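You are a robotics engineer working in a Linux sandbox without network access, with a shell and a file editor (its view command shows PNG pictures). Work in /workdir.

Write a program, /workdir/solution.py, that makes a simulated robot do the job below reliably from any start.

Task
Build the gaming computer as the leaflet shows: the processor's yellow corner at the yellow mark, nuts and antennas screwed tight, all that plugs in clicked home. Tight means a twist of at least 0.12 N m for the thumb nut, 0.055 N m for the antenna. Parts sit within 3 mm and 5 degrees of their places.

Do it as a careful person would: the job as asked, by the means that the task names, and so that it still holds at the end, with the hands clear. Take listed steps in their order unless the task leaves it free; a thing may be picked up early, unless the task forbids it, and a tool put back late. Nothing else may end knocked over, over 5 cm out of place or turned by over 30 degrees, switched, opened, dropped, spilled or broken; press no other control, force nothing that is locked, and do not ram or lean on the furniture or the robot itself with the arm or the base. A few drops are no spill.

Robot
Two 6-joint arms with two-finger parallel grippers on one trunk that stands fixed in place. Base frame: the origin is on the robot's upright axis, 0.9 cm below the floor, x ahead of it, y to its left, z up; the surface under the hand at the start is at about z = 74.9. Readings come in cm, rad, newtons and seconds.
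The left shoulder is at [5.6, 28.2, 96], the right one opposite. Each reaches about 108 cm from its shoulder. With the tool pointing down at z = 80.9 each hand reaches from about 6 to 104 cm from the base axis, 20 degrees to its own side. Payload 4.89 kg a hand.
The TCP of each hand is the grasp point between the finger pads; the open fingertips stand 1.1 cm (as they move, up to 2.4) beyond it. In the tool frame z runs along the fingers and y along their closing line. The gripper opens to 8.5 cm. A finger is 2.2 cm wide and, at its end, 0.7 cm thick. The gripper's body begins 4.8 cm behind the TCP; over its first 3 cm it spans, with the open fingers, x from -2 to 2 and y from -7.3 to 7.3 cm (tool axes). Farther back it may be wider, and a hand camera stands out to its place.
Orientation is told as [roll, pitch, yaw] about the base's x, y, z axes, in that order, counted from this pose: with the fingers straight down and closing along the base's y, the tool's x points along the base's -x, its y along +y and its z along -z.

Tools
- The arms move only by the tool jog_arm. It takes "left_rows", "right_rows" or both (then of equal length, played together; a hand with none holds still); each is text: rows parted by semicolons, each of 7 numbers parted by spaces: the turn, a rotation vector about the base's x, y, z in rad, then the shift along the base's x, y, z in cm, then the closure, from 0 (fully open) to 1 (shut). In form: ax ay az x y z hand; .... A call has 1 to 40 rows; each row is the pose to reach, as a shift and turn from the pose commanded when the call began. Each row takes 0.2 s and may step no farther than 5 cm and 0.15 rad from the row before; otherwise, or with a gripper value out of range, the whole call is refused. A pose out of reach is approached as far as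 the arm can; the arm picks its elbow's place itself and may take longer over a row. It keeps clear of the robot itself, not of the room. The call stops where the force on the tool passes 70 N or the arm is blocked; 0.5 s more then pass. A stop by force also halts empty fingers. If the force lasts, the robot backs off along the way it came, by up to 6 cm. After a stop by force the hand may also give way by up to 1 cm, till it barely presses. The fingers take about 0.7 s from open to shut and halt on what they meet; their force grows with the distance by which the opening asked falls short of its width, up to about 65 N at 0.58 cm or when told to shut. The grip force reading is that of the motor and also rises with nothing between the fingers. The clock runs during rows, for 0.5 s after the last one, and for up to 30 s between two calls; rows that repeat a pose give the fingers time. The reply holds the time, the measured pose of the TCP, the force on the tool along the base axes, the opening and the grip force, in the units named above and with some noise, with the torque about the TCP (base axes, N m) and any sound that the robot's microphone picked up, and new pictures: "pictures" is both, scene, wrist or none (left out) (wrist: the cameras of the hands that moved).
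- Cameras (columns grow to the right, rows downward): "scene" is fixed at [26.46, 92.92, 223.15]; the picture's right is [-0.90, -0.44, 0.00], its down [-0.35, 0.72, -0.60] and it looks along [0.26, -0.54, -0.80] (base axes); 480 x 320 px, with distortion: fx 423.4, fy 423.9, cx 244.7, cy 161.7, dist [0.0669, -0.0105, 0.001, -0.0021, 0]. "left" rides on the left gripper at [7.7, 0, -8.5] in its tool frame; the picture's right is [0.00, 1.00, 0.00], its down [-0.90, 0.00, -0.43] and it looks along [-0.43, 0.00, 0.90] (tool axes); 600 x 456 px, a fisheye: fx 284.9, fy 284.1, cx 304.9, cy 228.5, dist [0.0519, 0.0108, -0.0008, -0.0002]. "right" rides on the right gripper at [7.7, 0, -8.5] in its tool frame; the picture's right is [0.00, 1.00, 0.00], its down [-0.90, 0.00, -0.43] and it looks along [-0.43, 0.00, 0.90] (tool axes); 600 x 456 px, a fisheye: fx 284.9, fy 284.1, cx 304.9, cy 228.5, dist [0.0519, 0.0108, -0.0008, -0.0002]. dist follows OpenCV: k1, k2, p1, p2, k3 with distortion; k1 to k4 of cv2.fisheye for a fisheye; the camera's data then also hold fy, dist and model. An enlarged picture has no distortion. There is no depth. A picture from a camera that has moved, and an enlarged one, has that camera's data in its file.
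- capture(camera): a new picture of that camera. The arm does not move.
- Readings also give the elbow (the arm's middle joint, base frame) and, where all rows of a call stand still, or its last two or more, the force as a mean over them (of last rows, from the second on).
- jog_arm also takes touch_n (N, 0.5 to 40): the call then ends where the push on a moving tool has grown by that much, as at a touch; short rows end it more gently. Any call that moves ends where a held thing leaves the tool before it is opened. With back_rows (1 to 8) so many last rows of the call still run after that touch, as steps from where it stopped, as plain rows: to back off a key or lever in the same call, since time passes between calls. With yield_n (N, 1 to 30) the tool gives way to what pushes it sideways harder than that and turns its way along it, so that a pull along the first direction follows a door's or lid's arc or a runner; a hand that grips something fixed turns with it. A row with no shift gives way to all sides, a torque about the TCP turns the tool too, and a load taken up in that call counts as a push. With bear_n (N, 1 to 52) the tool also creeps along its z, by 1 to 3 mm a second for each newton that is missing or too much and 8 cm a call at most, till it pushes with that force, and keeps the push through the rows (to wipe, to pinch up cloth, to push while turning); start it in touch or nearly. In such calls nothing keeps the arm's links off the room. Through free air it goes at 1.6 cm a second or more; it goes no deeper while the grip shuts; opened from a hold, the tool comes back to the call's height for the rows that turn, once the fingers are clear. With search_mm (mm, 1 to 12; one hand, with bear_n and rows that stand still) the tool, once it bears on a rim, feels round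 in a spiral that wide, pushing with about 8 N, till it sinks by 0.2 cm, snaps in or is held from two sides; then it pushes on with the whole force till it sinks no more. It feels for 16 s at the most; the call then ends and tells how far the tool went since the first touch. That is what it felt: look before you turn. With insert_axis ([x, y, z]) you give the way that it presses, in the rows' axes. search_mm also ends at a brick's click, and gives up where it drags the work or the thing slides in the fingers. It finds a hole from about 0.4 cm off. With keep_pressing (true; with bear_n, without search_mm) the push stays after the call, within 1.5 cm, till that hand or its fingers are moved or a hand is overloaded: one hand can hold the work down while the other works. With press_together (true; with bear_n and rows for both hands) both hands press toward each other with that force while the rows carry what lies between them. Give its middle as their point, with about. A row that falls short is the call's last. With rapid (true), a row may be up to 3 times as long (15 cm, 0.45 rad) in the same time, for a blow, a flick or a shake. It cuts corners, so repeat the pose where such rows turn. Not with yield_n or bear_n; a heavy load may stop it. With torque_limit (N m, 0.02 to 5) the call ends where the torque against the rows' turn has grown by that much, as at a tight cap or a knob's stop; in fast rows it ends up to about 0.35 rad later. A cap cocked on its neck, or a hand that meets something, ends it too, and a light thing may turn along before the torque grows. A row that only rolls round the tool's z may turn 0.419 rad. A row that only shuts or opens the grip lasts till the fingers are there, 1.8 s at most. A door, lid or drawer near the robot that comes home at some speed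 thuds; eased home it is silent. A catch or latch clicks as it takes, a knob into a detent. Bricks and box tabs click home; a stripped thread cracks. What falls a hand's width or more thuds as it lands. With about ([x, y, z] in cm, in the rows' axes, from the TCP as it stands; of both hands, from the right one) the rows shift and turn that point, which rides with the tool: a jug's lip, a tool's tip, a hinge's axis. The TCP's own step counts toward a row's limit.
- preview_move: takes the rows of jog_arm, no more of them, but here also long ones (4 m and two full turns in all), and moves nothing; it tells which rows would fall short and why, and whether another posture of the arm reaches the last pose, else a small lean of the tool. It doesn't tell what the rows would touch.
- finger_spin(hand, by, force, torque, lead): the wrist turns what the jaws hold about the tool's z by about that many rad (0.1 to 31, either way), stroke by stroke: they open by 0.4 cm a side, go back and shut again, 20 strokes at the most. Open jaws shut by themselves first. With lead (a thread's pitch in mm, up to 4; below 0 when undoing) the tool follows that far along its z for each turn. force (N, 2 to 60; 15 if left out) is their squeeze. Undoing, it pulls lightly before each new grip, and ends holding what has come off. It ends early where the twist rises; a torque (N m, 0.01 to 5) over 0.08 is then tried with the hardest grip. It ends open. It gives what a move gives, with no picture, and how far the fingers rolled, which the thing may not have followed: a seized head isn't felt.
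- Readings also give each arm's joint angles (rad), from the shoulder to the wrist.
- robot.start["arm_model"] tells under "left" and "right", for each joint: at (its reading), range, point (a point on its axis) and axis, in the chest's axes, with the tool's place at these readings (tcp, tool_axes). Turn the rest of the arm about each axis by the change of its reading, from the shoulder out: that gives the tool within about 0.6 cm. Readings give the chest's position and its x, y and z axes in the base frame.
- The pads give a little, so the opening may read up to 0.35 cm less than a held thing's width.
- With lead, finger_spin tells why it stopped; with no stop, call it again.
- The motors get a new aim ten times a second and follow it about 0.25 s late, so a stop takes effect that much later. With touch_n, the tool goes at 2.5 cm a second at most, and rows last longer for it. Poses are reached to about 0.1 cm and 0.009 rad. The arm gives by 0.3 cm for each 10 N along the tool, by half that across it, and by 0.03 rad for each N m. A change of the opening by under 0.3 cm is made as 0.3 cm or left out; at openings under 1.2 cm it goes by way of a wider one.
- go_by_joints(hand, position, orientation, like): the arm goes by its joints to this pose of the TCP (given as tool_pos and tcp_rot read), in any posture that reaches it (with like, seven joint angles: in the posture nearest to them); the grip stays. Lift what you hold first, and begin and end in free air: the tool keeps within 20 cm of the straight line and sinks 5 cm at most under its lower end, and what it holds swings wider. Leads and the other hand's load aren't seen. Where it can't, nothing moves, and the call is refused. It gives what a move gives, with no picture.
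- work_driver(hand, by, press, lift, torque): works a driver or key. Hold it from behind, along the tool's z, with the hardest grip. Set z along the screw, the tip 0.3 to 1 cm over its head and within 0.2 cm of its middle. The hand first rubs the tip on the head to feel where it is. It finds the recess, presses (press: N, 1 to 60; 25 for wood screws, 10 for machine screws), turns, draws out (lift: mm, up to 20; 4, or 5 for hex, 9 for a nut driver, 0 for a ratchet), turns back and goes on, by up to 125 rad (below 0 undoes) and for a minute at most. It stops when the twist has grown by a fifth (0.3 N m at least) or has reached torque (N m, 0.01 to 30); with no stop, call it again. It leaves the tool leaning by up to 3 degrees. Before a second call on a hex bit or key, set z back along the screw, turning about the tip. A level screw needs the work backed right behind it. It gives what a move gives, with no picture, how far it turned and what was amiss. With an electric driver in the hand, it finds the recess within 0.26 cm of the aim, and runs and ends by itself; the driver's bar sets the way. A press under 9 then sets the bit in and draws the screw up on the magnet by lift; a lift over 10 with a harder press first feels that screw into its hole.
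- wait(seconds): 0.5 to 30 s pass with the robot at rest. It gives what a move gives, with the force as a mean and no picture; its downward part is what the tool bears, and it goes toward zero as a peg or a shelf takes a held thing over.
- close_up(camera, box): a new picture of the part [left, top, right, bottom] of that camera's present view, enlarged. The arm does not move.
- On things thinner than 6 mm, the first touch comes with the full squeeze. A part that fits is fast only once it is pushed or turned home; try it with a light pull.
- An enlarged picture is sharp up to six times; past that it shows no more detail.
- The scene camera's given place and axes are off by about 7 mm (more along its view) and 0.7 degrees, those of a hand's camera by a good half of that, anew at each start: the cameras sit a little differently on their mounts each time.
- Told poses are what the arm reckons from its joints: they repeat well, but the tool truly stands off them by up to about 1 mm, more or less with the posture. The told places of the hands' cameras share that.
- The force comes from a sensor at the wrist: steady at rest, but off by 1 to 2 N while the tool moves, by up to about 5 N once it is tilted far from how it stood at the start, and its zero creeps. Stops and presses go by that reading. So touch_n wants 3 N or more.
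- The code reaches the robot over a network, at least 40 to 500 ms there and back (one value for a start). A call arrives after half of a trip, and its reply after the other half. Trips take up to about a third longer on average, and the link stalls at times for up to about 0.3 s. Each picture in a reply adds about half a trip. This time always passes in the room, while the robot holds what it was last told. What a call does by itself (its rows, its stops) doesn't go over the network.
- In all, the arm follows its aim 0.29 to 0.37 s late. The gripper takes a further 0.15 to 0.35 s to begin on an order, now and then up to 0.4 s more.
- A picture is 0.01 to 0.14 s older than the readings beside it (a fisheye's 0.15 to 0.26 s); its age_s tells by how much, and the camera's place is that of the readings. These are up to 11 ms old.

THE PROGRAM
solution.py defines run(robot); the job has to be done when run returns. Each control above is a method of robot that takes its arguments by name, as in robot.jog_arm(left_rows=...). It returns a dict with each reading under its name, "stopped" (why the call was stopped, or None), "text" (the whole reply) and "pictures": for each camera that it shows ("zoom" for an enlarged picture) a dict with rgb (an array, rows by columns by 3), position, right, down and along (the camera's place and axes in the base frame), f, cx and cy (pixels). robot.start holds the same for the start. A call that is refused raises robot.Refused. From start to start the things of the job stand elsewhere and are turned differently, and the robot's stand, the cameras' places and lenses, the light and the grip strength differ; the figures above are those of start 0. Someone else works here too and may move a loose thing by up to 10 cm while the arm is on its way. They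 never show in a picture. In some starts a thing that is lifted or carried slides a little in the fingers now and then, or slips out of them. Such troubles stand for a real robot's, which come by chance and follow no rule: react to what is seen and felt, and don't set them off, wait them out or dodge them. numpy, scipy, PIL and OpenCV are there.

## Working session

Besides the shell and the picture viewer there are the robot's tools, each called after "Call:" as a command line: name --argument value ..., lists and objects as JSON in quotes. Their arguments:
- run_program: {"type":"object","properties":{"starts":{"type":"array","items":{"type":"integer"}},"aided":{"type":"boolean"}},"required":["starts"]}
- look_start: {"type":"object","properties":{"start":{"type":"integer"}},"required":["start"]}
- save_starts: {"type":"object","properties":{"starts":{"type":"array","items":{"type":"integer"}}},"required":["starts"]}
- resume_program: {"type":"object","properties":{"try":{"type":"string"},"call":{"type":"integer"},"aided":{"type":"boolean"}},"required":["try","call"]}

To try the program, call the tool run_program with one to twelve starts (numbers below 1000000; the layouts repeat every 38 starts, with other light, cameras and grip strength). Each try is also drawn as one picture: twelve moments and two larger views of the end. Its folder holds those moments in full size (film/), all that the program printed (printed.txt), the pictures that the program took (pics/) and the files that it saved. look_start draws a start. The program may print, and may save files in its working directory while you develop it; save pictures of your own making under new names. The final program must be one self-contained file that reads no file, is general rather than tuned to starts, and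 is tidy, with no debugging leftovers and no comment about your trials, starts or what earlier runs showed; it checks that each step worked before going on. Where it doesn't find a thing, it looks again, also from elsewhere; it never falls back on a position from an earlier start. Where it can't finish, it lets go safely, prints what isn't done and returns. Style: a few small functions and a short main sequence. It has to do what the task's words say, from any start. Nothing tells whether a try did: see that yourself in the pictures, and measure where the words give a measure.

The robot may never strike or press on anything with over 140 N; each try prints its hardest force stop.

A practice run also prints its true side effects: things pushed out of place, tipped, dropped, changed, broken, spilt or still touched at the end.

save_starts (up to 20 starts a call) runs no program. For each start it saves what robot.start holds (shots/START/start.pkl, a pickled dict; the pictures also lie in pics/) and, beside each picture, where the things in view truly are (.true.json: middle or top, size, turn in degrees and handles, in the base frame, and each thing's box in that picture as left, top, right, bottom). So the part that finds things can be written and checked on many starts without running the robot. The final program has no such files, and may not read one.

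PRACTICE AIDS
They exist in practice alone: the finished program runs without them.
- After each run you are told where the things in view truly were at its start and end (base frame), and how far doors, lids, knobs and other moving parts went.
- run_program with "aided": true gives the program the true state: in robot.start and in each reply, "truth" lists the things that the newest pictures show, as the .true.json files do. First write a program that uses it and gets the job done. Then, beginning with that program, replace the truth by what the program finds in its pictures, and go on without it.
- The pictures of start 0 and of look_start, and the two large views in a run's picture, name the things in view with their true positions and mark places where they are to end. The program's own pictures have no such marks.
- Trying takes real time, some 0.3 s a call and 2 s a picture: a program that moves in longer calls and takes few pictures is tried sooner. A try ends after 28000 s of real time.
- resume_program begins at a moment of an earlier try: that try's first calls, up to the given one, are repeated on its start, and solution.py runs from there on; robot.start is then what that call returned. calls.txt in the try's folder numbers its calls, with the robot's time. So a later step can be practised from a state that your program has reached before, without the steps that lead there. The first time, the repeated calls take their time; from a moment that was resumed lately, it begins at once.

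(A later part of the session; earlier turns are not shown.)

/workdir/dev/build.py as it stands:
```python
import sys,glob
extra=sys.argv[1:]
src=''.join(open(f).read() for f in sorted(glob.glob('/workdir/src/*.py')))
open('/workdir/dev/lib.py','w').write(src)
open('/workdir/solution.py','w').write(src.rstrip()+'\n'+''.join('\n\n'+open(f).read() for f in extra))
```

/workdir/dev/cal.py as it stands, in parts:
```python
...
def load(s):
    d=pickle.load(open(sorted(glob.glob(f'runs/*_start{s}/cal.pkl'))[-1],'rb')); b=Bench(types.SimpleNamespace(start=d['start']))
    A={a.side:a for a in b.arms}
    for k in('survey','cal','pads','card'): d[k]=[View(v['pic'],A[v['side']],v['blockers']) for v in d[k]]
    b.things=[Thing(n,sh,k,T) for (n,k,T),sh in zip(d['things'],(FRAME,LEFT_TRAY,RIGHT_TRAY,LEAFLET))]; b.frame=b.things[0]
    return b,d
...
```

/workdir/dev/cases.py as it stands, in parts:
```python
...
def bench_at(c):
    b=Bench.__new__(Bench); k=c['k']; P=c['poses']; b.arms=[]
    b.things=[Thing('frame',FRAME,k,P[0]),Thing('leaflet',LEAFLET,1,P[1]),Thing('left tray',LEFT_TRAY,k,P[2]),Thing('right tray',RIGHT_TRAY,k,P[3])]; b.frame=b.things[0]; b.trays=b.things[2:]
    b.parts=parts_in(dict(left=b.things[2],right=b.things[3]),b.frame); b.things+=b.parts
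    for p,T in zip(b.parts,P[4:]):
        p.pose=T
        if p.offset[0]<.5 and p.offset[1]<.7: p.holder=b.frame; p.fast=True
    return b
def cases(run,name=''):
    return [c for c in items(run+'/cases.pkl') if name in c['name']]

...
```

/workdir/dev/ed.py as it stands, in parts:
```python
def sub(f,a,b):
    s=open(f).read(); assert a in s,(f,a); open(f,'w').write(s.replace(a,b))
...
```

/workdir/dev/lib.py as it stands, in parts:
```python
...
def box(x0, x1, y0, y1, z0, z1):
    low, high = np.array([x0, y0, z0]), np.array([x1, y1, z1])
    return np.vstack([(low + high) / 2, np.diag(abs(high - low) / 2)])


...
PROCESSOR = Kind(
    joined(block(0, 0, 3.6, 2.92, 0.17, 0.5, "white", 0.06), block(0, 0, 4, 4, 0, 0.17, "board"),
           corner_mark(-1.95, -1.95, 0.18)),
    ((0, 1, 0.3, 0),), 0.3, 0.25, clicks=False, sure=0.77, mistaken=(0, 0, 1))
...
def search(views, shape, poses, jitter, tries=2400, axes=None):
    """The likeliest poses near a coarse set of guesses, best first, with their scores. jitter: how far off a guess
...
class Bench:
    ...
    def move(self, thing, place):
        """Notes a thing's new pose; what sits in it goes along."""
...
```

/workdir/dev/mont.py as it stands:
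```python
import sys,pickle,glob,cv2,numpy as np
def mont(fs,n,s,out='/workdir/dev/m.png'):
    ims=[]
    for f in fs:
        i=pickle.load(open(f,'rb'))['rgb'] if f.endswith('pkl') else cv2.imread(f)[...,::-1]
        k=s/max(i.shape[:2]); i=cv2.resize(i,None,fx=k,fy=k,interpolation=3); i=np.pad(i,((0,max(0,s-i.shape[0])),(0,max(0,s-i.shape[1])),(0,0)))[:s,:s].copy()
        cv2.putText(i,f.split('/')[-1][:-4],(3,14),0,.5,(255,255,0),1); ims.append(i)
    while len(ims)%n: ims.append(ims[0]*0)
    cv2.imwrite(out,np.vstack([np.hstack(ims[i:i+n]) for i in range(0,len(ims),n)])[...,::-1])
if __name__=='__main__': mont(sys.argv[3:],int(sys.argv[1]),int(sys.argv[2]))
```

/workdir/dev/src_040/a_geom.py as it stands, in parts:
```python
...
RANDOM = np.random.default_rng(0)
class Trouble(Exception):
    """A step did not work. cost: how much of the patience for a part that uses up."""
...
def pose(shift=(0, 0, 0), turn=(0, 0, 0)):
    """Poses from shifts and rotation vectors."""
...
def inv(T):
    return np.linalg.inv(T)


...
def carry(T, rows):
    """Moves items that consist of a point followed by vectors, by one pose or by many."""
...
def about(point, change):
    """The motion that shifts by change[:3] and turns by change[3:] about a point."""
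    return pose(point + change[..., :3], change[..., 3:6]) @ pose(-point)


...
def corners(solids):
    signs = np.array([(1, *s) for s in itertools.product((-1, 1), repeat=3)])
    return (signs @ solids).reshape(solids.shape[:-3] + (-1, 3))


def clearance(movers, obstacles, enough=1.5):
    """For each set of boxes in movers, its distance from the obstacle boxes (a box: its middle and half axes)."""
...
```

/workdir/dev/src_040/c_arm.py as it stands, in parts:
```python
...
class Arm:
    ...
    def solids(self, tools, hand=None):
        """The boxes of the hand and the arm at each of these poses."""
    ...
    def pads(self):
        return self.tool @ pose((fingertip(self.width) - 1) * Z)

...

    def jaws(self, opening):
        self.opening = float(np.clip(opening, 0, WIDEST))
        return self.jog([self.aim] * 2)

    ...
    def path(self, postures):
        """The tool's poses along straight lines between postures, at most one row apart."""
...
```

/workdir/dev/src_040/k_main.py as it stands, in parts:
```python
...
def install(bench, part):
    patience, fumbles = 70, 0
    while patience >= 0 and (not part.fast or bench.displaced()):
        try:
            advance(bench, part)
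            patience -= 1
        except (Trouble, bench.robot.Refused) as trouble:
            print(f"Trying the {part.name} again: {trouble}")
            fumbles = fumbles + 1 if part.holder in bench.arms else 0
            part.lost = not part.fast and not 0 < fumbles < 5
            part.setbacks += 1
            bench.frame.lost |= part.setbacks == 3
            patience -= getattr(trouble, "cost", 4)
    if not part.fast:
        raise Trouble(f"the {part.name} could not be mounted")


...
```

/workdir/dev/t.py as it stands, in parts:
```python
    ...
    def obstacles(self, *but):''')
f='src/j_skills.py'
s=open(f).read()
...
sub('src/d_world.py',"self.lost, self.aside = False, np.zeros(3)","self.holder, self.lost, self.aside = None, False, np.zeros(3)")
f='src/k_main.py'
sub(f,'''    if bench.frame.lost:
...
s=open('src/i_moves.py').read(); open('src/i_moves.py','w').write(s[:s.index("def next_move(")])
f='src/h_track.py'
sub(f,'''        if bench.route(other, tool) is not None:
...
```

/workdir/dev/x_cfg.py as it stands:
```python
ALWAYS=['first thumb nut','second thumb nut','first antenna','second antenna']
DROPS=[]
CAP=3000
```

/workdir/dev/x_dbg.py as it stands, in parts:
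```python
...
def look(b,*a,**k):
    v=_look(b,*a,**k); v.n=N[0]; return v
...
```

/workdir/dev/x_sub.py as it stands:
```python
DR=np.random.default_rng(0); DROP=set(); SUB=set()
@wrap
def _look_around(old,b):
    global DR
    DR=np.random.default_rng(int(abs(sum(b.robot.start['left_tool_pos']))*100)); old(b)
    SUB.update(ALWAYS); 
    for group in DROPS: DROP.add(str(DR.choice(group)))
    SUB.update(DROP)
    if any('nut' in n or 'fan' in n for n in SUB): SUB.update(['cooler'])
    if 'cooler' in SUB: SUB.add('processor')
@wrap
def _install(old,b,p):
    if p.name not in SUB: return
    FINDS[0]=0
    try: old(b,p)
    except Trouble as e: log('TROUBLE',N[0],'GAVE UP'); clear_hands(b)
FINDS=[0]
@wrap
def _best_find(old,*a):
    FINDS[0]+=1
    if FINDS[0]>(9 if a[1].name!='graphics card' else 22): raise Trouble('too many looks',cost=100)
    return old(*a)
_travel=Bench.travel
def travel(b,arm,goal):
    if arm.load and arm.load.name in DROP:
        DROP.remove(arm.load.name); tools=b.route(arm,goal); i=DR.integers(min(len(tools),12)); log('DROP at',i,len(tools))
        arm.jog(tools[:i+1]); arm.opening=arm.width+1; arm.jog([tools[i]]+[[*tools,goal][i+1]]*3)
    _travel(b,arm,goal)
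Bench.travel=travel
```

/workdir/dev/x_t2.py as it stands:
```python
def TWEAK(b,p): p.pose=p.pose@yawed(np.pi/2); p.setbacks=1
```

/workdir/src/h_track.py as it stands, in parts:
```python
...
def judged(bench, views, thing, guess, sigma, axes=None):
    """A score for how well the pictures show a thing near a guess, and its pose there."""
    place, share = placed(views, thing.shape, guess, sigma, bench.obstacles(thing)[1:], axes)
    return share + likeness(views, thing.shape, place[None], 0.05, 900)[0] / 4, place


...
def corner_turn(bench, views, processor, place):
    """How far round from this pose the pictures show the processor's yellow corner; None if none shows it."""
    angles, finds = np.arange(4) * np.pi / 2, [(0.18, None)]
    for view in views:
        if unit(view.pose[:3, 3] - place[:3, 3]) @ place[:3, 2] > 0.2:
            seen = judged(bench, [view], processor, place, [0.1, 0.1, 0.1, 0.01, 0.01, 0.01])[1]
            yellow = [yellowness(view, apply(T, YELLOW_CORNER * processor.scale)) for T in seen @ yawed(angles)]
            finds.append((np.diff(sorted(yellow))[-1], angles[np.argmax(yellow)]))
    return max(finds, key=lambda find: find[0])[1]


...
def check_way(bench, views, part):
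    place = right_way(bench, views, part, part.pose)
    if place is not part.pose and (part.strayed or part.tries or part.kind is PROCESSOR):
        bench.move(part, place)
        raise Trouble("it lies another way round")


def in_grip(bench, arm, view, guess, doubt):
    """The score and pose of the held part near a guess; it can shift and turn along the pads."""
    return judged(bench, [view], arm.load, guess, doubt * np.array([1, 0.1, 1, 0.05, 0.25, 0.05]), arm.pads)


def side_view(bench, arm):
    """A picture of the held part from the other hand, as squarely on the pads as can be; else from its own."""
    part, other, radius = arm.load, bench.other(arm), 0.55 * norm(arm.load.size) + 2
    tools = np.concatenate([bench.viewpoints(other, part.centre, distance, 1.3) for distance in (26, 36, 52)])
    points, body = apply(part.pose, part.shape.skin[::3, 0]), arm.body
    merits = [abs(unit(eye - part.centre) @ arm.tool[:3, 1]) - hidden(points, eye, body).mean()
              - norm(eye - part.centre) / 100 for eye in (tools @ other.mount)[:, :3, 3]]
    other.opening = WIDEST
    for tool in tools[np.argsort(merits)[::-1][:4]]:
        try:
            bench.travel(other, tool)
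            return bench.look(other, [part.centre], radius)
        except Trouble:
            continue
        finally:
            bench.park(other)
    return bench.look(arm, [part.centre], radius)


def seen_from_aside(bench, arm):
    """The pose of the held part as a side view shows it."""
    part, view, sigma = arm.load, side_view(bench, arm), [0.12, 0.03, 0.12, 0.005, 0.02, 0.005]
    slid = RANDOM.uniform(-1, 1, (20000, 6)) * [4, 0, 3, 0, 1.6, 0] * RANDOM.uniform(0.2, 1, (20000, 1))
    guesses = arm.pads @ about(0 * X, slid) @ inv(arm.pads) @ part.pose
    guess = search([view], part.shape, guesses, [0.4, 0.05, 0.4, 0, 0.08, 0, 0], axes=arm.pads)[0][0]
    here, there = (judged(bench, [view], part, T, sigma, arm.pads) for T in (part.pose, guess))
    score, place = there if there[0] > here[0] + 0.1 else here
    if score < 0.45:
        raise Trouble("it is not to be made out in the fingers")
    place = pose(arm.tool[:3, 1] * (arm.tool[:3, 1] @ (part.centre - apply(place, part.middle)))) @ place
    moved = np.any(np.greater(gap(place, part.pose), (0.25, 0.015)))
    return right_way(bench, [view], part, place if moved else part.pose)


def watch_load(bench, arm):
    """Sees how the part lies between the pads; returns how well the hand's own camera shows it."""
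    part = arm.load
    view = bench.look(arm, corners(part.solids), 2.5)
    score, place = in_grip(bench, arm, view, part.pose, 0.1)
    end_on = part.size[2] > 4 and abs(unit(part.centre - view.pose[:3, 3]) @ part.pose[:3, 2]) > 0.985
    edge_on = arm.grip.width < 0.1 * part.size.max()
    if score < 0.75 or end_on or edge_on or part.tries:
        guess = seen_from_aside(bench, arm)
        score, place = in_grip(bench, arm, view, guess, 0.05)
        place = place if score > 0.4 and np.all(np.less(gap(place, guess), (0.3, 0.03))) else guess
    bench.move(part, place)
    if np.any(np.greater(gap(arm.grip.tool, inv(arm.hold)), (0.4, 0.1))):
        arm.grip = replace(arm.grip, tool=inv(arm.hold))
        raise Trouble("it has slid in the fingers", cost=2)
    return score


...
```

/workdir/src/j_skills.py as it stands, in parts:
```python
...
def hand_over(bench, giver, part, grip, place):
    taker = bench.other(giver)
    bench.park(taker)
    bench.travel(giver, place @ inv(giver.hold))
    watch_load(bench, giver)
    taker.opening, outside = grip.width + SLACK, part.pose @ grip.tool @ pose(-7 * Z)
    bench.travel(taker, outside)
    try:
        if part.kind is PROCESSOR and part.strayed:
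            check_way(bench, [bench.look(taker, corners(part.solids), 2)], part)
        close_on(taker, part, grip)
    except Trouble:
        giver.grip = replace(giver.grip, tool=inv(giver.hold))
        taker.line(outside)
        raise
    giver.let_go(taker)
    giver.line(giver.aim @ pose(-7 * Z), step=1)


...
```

```bash
cd /workdir && cp dev/solution_040.py solution.py; for r in 045 046; do echo == $r; grep -E "^plan|TROUBLE|^corner|^offset|CRASH" runs/${r}_start1080/log.txt | cut -c1-120; done
```

```text
== 045
corner None []
corner 3.141592653589793 [-.18 -.22 .26 -.03 -.09 -.08 .32 -.08]
corner 3.141592653589793 [-.18 -.22 .26 -.03 -.09 -.08 .32 -.08]
corner .0 [.33 -.16 -.17 -.2 .21 -.06 -.07 -.06 .52 -.24 -.25 -.26 .33 -.06 -.19 -.22]
offset [.01 -.02 3.13] False
plan left mount .9 z [0. 0. -1.] w 3.01
corner .0 [.4 -.06 -.11 -.17 .65 -.05 -.1 -.16]
corner None []
offset [.03 -.03 .01] False
corner .0 [.52 -.21 -.18 -.25]
corner .0 [.52 -.21 -.18 -.25]
== 046
plan left hand_over 21.8 z [0. 0. 1.] w 4.12
corner None []
corner None [.08 .26 -.07 -.03]
plan right hand_over 6.4 z [0. -1. 0.] w 4.12
corner None [.07 .02 0. .05]
TROUBLE 85 processor it has slid in the fingers
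plan right hand_over 17.5 z [-0. -.94 -.34] w 4.12
corner None []
TROUBLE 90 processor it has slid in the fingers
plan right hand_over 5.3 z [-0. -.95 .32] w 4.12
corner None []
TROUBLE 99 processor it has slid in the fingers
plan right hand_over 22.5 z [-0. -.83 -.56] w 4.12
TROUBLE 104 processor it is not to be made out in the fingers
plan right hand_over 16.6 z [-0. -.83 -.56] w 4.12
TROUBLE 109 processor it is not to be made out in the fingers
corner None []
offset [30.35 -1.44 2.91] False
plan right shove 7.2 
corner None []
offset [27.44 -1.86 3.14] False
plan right shove 7.2 
corner None []
offset [27.45 -1.86 3.14] False
plan right hand_over 25.2 z [-.13 0. .99] w 4.12
corner None []
corner None [0. -.01 -.01 -.02]
TROUBLE 173 processor it has slid in the fingers
corner None []
offset [29.71 -1.79 3.14] False
plan right hand_over 29.0 z [0. .26 .97] w 4.12
corner None []
corner 1.5707963267948966 [-.19 .31 -.06 -.23]
TROUBLE 200 processor it lies another way round
corner None []
offset [30.26 -1.85 3.14] False
plan right hand_over 13.1 z [0. -.26 .97] w 4.12
corner None []
corner .0 [.37 -.17 -.15 -.13]
plan left mount .4 z [0. 0. -1.] w 3.01
offset [.02 .05 0.] False
corner .0 [.29 -.14 -.15 -.05]
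corner .0 [.29 -.14 -.15 -.05]
```

```bash
cd /workdir && D=runs/046_start1080; awk '/TROUBLE 104/{exit} {print}' $D/log.txt | sed -E 's/ F \[[^]]*\] Mz [-.0-9]*//' | cut -c1-125 | head -70; python dev/mont.py 5 310 $(ls $D/[awc]0*.jpg | awk -F/ '{print substr($NF,2,4), $0}' | sort | awk '$1>=72 && $1<=104{print $2}' | grep -v "/c00[89]" | head -15); sed -n '/^def passing_costs/,/^def /p' src/*.py
```

```text
===== processor 63
snap 63
plan left hand_over 21.8 z [0. 0. 1.] w 4.12
64 222s l 36 [78.8 23.53 88.58] w 4.79 .2 
watch processor .90/1.38 [-.01 -.02 -0.] [.2 -0. -0.] TRUE [.03 .06 -.07] tilt 180
66 224s l 5 [78.8 23.52 79.45] w 4.79 .0 
watch processor .82/1.23 [0. .04 -.02] [.2 0. -0.] TRUE [.03 .01 -.05] tilt 180
corner None []
68 225s l 2 [78.78 23.55 77.87] w 4.79 .0 
69 228s l 10 touch_n=4 [78.78 23.51 76.99] w 4.79 .1 
70 230s l 2 [78.78 23.51 77.01] w 4.11 17.2 
71 232s l 7 [78.77 23.54 80.01] w 4.11 17.6 
72 235s l 13 [82.47 7.84 94.03] w 4.11 17.4 
in_grip .58/1.09 [.04 -.07 -.03] [-.3 -.2 .1] TRUE [.02 .04 .08] tilt 147
74 243s r 33 [75.17 1.84 95.11] w 4.83 .0 
corner None [.08 .26 -.07 -.03]
76 248s r 19 touch_n=4 [80.74 5.53 93.12] w 4.83 .0 
77 250s r 2 [80.7 5.55 93.1] w 4.11 36.7 
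78 251s l 2 [82.48 7.84 94.05] w 4.83 .1 
79 254s l 9 [82.09 11.62 99.96] w 4.83 .2 
plan right hand_over 6.4 z [0. -1. 0.] w 4.12
80 260s l 18 [42.01 52. 112.03] w 4.83 .1 
81 265s r 19 [71.48 1.24 91.78] w 4.11 37.0 
in_grip .35/.63 [-.07 .02 .06] [1.1 2. .6] TRUE [.14 .04 -.02] tilt 70
83 269s l 15 [75.1 14.47 101.11] w 8.53 .0 
85 273s l 15 [42.02 51.92 111.98] w 8.53 .1 
corner None [.07 .02 0. .05]
aside .24/.37 .18/.49 .17/.48 [-2.83 .88 2.27] [9.2 16.9 4.9] TRUE [2.91 -.82 -2.23] tilt 71
in_grip .01/.10 [-.06 .06 -.08] [-.5 -.9 -.3] TRUE [2.97 -.88 -2.16] tilt 71
TROUBLE 85 processor it has slid in the fingers
plan right hand_over 17.5 z [-0. -.94 -.34] w 4.12
86 279s r 9 [71.94 -6.09 97.95] w 4.11 36.6 
in_grip .05/.03 [-.19 .07 .07] [-.3 -.3 -.5] TRUE [2.69 1.55 -2.6] tilt 58
88 285s l 26 [70.73 3.3 114.24] w 8.53 .1 
90 291s l 26 [42.01 51.99 112.01] w 8.53 .1 
corner None []
aside .01/.12 .31/.56 [.54 1.33 -1.2] [-16.6 -19.4 -29.] TRUE [1.96 .28 -1.33] tilt 58
in_grip .01/-.07 [.04 -.02 -.01] [.1 .1 .1] TRUE [1.92 .3 -1.32] tilt 58
TROUBLE 90 processor it has slid in the fingers
91 296s r 16 [42. -52.06 112.03] w 4.11 36.9 
92 302s l 27 [70.53 -12.18 104.57] w 8.53 .1 
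plan right hand_over 5.3 z [-0. -.95 .32] w 4.12
94 312s l 27 [42.03 51.97 111.98] w 8.53 .0 
95 317s r 23 [78.36 5.04 92.6] w 4.11 36.3 
in_grip .01/.18 [-.16 .15 .02] [-.2 -.2 -.1] TRUE [1.95 -1.4 -1.05] tilt 66
97 324s l 30 [78.72 21.14 102.12] w 8.53 .0 
99 331s l 30 [42.01 51.96 112.01] w 8.53 .1 
corner None []
aside .14/.21 .24/.50 [-1.42 .89 1.1] [35.7 35. 17.3] TRUE [3.21 -2.15 -2.24] tilt 66
in_grip .01/.09 [-.01 .01 -0.] [-0. -0. -0.] TRUE [3.22 -2.15 -2.24] tilt 66
TROUBLE 99 processor it has slid in the fingers
plan right hand_over 22.5 z [-0. -.83 -.56] w 4.12
100 338s r 11 [68.06 3.23 98.87] w 4.11 37.0 
in_grip .03/.08 [-.1 .09 0.] [-.3 -.3 -1.] TRUE [3.82 1.51 -1.76] tilt 67
102 343s l 18 [68.37 5.53 116.41] w 8.53 .0 
104 347s l 18 [42.03 51.99 112.02] w 8.53 .0 
aside .00/-.01 .14/.36 [0. 0. 0.] [0. -0. 0.] TRUE [3.62 1.6 -1.76] tilt 67
def passing_costs(givers, takers):
    """What it costs to pass a part from each giver's grip to each taker's; infinite where the hands would meet."""
    def swept(grips):
        return np.concatenate([carry(grips.tool @ pose(-back * Z), grips.hands()[:, 4:]) for back in (0, 5)], 1)

    if not len(givers) or not len(takers):
        return np.full((1, len(givers)), np.inf)
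    hands = swept(givers)
    room = np.array([clearance(hands, hand, 3) for hand in swept(takers)])
    return np.where(room > 0.7, takers.cost[:, None] + givers.cost + 4 + 0.7 * (3 - room) ** 2, np.inf)


def meeting(bench, part, giver, given, taken):
```

View /workdir/dev/m.png

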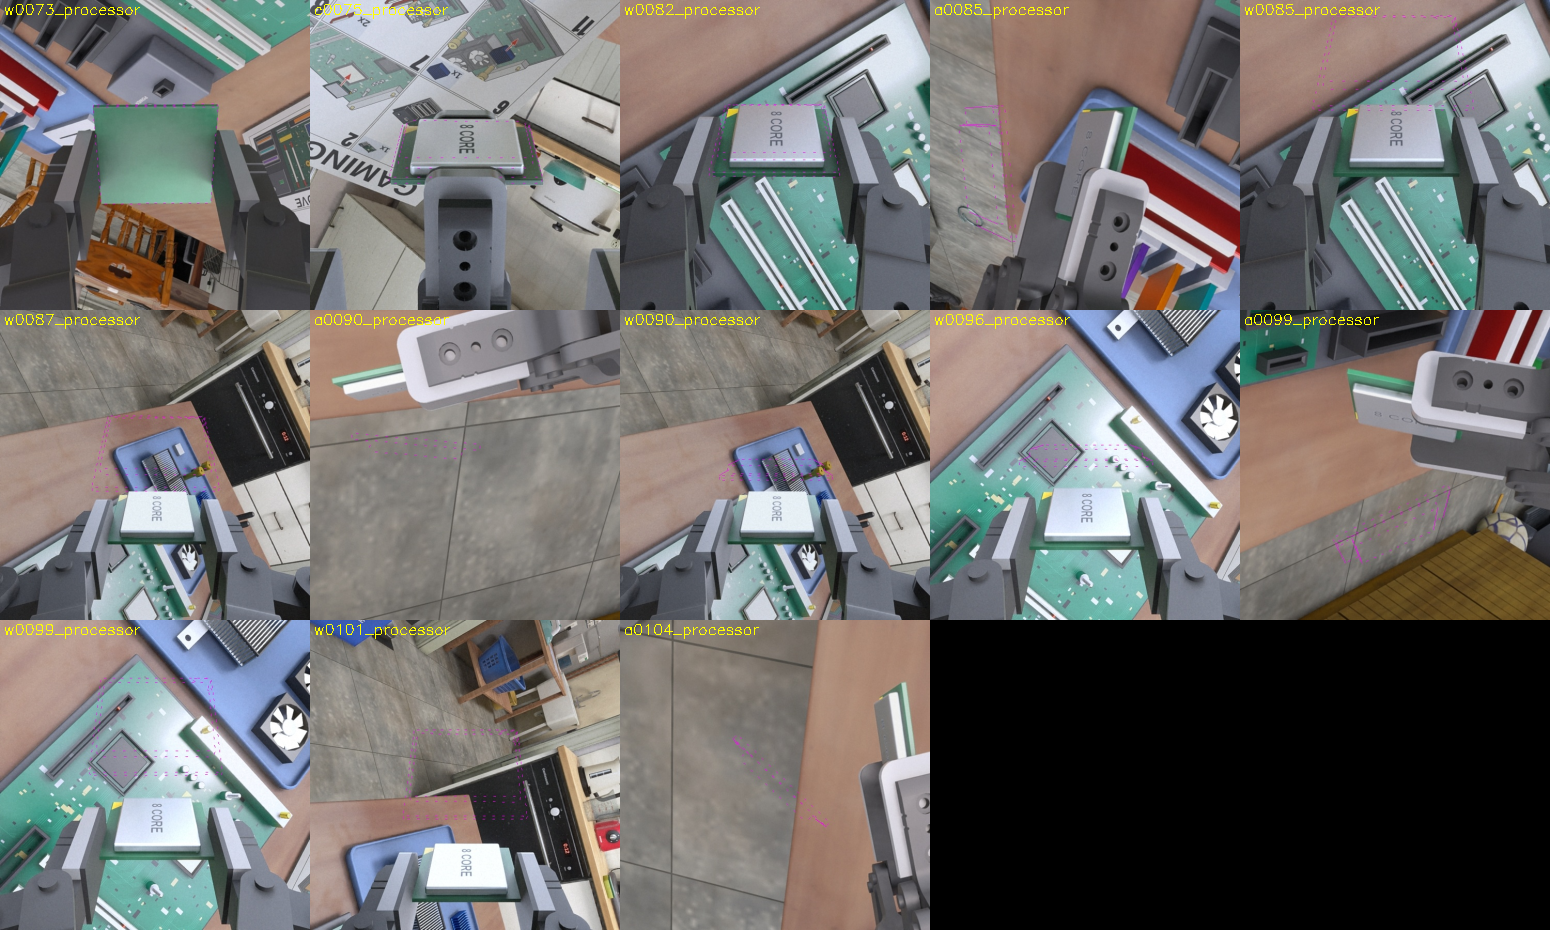

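```bash
cd /workdir && sed -n '/^def clearance/,/^def /p;/^def fingertip/,/^def hidden/p' src/a_geom.py src/c_arm.py | head -60; cat > /tmp/e4.py <<'EOF'
import sys; sys.path.insert(0,'dev')
from ed import *
f='src/h_track.py'
sub(f,'''        bench.move(part, place)
        raise Trouble("it lies another way round")
''','''        bench.move(part, place)
        if part.holder in bench.arms:
            part.holder.update_grip()
        raise Trouble("it lies another way round")


def check_corner(bench, arm, part):
    """Looks for the yellow corner of a held processor that has strayed, for it may have lain on its face."""
    if part.kind is PROCESSOR and part.strayed:
        check_way(bench, [bench.look(arm, corners(part.solids), 2)], part)
''')
sub(f,'''            seen = judged(bench, [view], processor, place, [0.1, 0.1, 0.1, 0.01, 0.01, 0.01])[1]
''','''            score, seen = judged(bench, [view], processor, place, [0.1, 0.1, 0.1, 0.01, 0.01, 0.01])
''')
sub(f,'finds.append((np.diff(sorted(yellow))[-1], ','finds.append((np.diff(sorted(yellow))[-1] * (score > 0.45), ')
sub(f,'''        arm.grip = replace(arm.grip, tool=inv(arm.hold))
''','''        arm.update_grip()
''')
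sub(f,'''    part = arm.load
    view = bench.look(arm, corners(part.solids), 2.5)
''','''    part = arm.load
    check_corner(bench, arm, part)
    view = bench.look(arm, corners(part.solids), 2.5)
''')
sub(f,'''    guess = search([view], part.shape, guesses, [0.4, 0.05''','''    guesses = guesses[between_pads(arm, guesses)]
    guess = search([view], part.shape, guesses, [0.4, 0.05''')
sub(f,'''there if there[0] > here[0] + 0.1 else here''','''there if there[0] > here[0] + 0.1 and between_pads(arm, there[1][None])[0] else here''')
sub(f,'''def side_view(''','''def between_pads(arm, places):
    """At which of these poses the held part would still be between the pads."""
    space = carry(arm.pads, box(-1.1, 1.1, -0.1, 0.1, -3, 1)[None])
    return clearance(carry(places, arm.load.shape.solids[:2]), space, 0.2) < 0.1


def side_view(''')
g='src/j_skills.py'
sub(g,'''        if part.kind is PROCESSOR and part.strayed:
            check_way(bench, [bench.look(taker, corners(part.solids), 2)], part)
''','''        check_corner(bench, taker, part)
''')
sub(g,'''        giver.grip = replace(giver.grip, tool=inv(giver.hold))
''','')
sub('src/c_arm.py','''    def jaws(self''','''    def update_grip(self):
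        self.grip = replace(self.grip, tool=inv(self.hold))

    def jaws(self''')
sub('src/k_main.py','''            fumbles = fumbles + 1 if part.holder in bench.arms else 0
            part.lost = not part.fast and not 0 < fumbles < 5
''','''            fumbles = (fumbles + 1) % 5 if part.holder in bench.arms else 0
            part.lost = not part.fast and not fumbles
''')
EOF
python /tmp/e4.py && awk 'length>120{print FILENAME": "FNR}' src/*.py; python dev/build.py && cat > /tmp/p2.py <<'EOF'
import sys,time; sys.path.insert(0,'/workdir/dev')
from cases import *
out=[]
for run in sorted(glob.glob('runs/043*')):
  for c in cases(run):
    if c['kind']=='side':
        b=bench_at(c); p=[p for p in b.parts if p.name==c['name']][0]; a=types.SimpleNamespace(pads=c['axes'],load=p)
        slid = RANDOM.uniform(-1, 1, (20000, 6)) * [4, 0, 3, 0, 1.6, 0] * RANDOM.uniform(0.2, 1, (20000, 1)); t=time.time()
        m=between_pads(a,a.pads @ about(0 * X, slid) @ inv(a.pads) @ p.pose).mean()
        out.append((between_pads(a,p.pose[None])[0],m,time.time()-t))
out=np.array(out,float); print(len(out),out.min(0),out.max(0))
EOF
timeout 400 python /tmp/p2.py; python dev/blob.py runs/043_start1080 63 && python dev/build.py dev/x_dbg.py dev/x_only.py dev/x_t2.py dev/x_blob.py
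```

```text
def clearance(movers, obstacles, enough=1.5):
    """For each set of boxes in movers, its distance from the obstacle boxes (a box: its middle and half axes)."""
    result = np.full(len(movers), float(enough))
    axes, halves = unit(obstacles[:, 1:]), norm(obstacles[:, 1:])
    for first in range(0, len(movers), 200):
        chunk = movers[first:first + 200]
        local = np.tensordot(chunk[:, :, 0], axes, (2, 2)) - dot(obstacles[:, :1], axes)
        rough = norm(np.maximum(abs(local) - halves, 0)) - norm(norm(chunk[:, :, 1:]))[..., None]
        i, j, n = np.nonzero(rough < enough)
        spans, apart = np.concatenate([chunk[i, j, 1:], obstacles[n, 1:]], 1), chunk[i, j, :1] - obstacles[n, :1]
        near = separation(unit(spans), spans, apart) < enough
        i, spans, apart = i[near], spans[near], apart[near]
        crossed = np.cross(spans[:, :3, None], spans[:, None, 3:]).reshape(-1, 9, 3) + 1e-6 * X
        np.minimum.at(result, first + i, separation(unit(np.concatenate([spans, crossed], 1)), spans, apart))
    return result


def separation(directions, spans, apart):
67 [1.    0.645 0.039] [1.    0.986 0.076]
```

Call:
resume_program --try "043_start1080" --call 63 --aided true

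```text
start 1080: the program ran to its end; ended at 379 s after 61 calls; force stops 0; side effects: none; picture: runs/047_start1080/film.png
truly, at the start (base frame, cm): computer frame middle [82.1, 1.7, 76.8], turned -88.0 degrees; processor middle [67.9, 40.6, 75.9], turned -88.0 degrees; cooler middle [72.7, 28.8, 76.6], turned -88.0 degrees; thumb nut middle [73.8, 42.8, 77.0], turned -88.0 degrees; cooler fan middle [85.5, 32.6, 75.5], turned -88.0 degrees; antenna middle [87.3, 43.2, 79.3], turned -88.0 degrees; thumb nut middle [73.9, 38.1, 77.0], turned -88.0 degrees; cooler fan middle [85.7, 25.5, 75.5], turned -88.0 degrees; antenna middle [87.4, 38.5, 79.3], turned -88.0 degrees; small heat sink middle [80.6, 40.7, 75.5], turned -88.0 degrees; memory stick middle [75.7, -23.9, 76.8], turned -102.0 degrees; memory stick middle [74.9, -27.9, 76.8], turned -102.0 degrees; power module middle [66.3, -38.5, 76.6], turned -102.0 degrees; sound card middle [70.1, -39.3, 77.4], turned -102.0 degrees; graphics card middle [95.4, -36.5, 75.6], turned -100.0 degrees; purple drive middle [74.3, -39.6, 79.9], turned -102.0 degrees
truly, at the end (base frame, cm): computer frame middle [82.1, 1.7, 76.8], turned -88.0 degrees; processor middle [85.5, 9.9, 77.0], turned -88.0 degrees; cooler middle [72.7, 28.8, 76.6], turned -88.0 degrees; thumb nut middle [73.8, 42.8, 77.0], turned -88.0 degrees; cooler fan middle [85.5, 32.6, 75.5], turned -88.0 degrees; antenna middle [87.3, 43.2, 79.3], turned -88.0 degrees; thumb nut middle [73.9, 38.1, 77.0], turned -88.0 degrees; cooler fan middle [86.2, 25.5, 75.5], turned -86.0 degrees; antenna middle [87.4, 38.5, 79.3], turned -88.0 degrees; small heat sink middle [80.6, 40.7, 75.5], turned -88.0 degrees; memory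 stick middle [75.7, -23.9, 76.8], turned -102.0 degrees; memory stick middle [74.9, -27.9, 76.8], turned -102.0 degrees; power module middle [66.3, -38.5, 76.6], turned -102.0 degrees; sound card middle [70.1, -39.3, 77.4], turned -102.0 degrees; graphics card middle [95.4, -36.5, 75.6], turned -100.0 degrees; purple drive middle [74.3, -39.6, 79.9], turned -102.0 degrees
Trying the processor again: it lies another way round
The computer is built.
```

```bash
cd /workdir && python dev/build.py; grep -E "^plan|TROUBLE|^corner|^offset|CRASH" runs/047_start1080/log.txt | cut -c1-120
```

```text
plan left hand_over 21.8 z [0. 0. 1.] w 4.12
corner None []
corner None []
corner None [.15 .26 -.07 -.03]
plan right hand_over 6.4 z [0. -1. 0.] w 4.12
corner 1.5707963267948966 [-.27 .13 -.21 -.16]
TROUBLE 83 processor it lies another way round
plan right hand_over 21.6 z [-1. 0. -0.] w 4.12
corner .0 [.45 -.07 -.11 -.1]
corner None []
plan left hand_over 8.1 z [-0. -.5 .87] w 4.12
corner None []
corner .0 [.58 -.3 -.29 -.26]
plan right mount .8 z [-.38 0. -.92] w 3.01
corner None [-.05 -.2 -.29 -.07]
offset [.04 .05 0.] False
corner .0 [.18 -.15 -.12 -.13]
corner .0 [.18 -.15 -.12 -.13]
```

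```bash
cd /workdir && cp solution.py dev/solution_next.py && printf "ALWAYS=['processor']\nDROPS=[['processor']]\nCAP=1500\n" > dev/x_cfg.py && python dev/build.py dev/x_dbg.py dev/x_cfg.py dev/x_sub.py && python -c "
print([l+38*(40+i) for i,l in enumerate([2,6,9,13,17,20,23,27,30,32,34,37])])"
```

```text
[1522, 1564, 1605, 1647, 1689, 1730, 1771, 1813, 1854, 1894, 1934, 1975]
```

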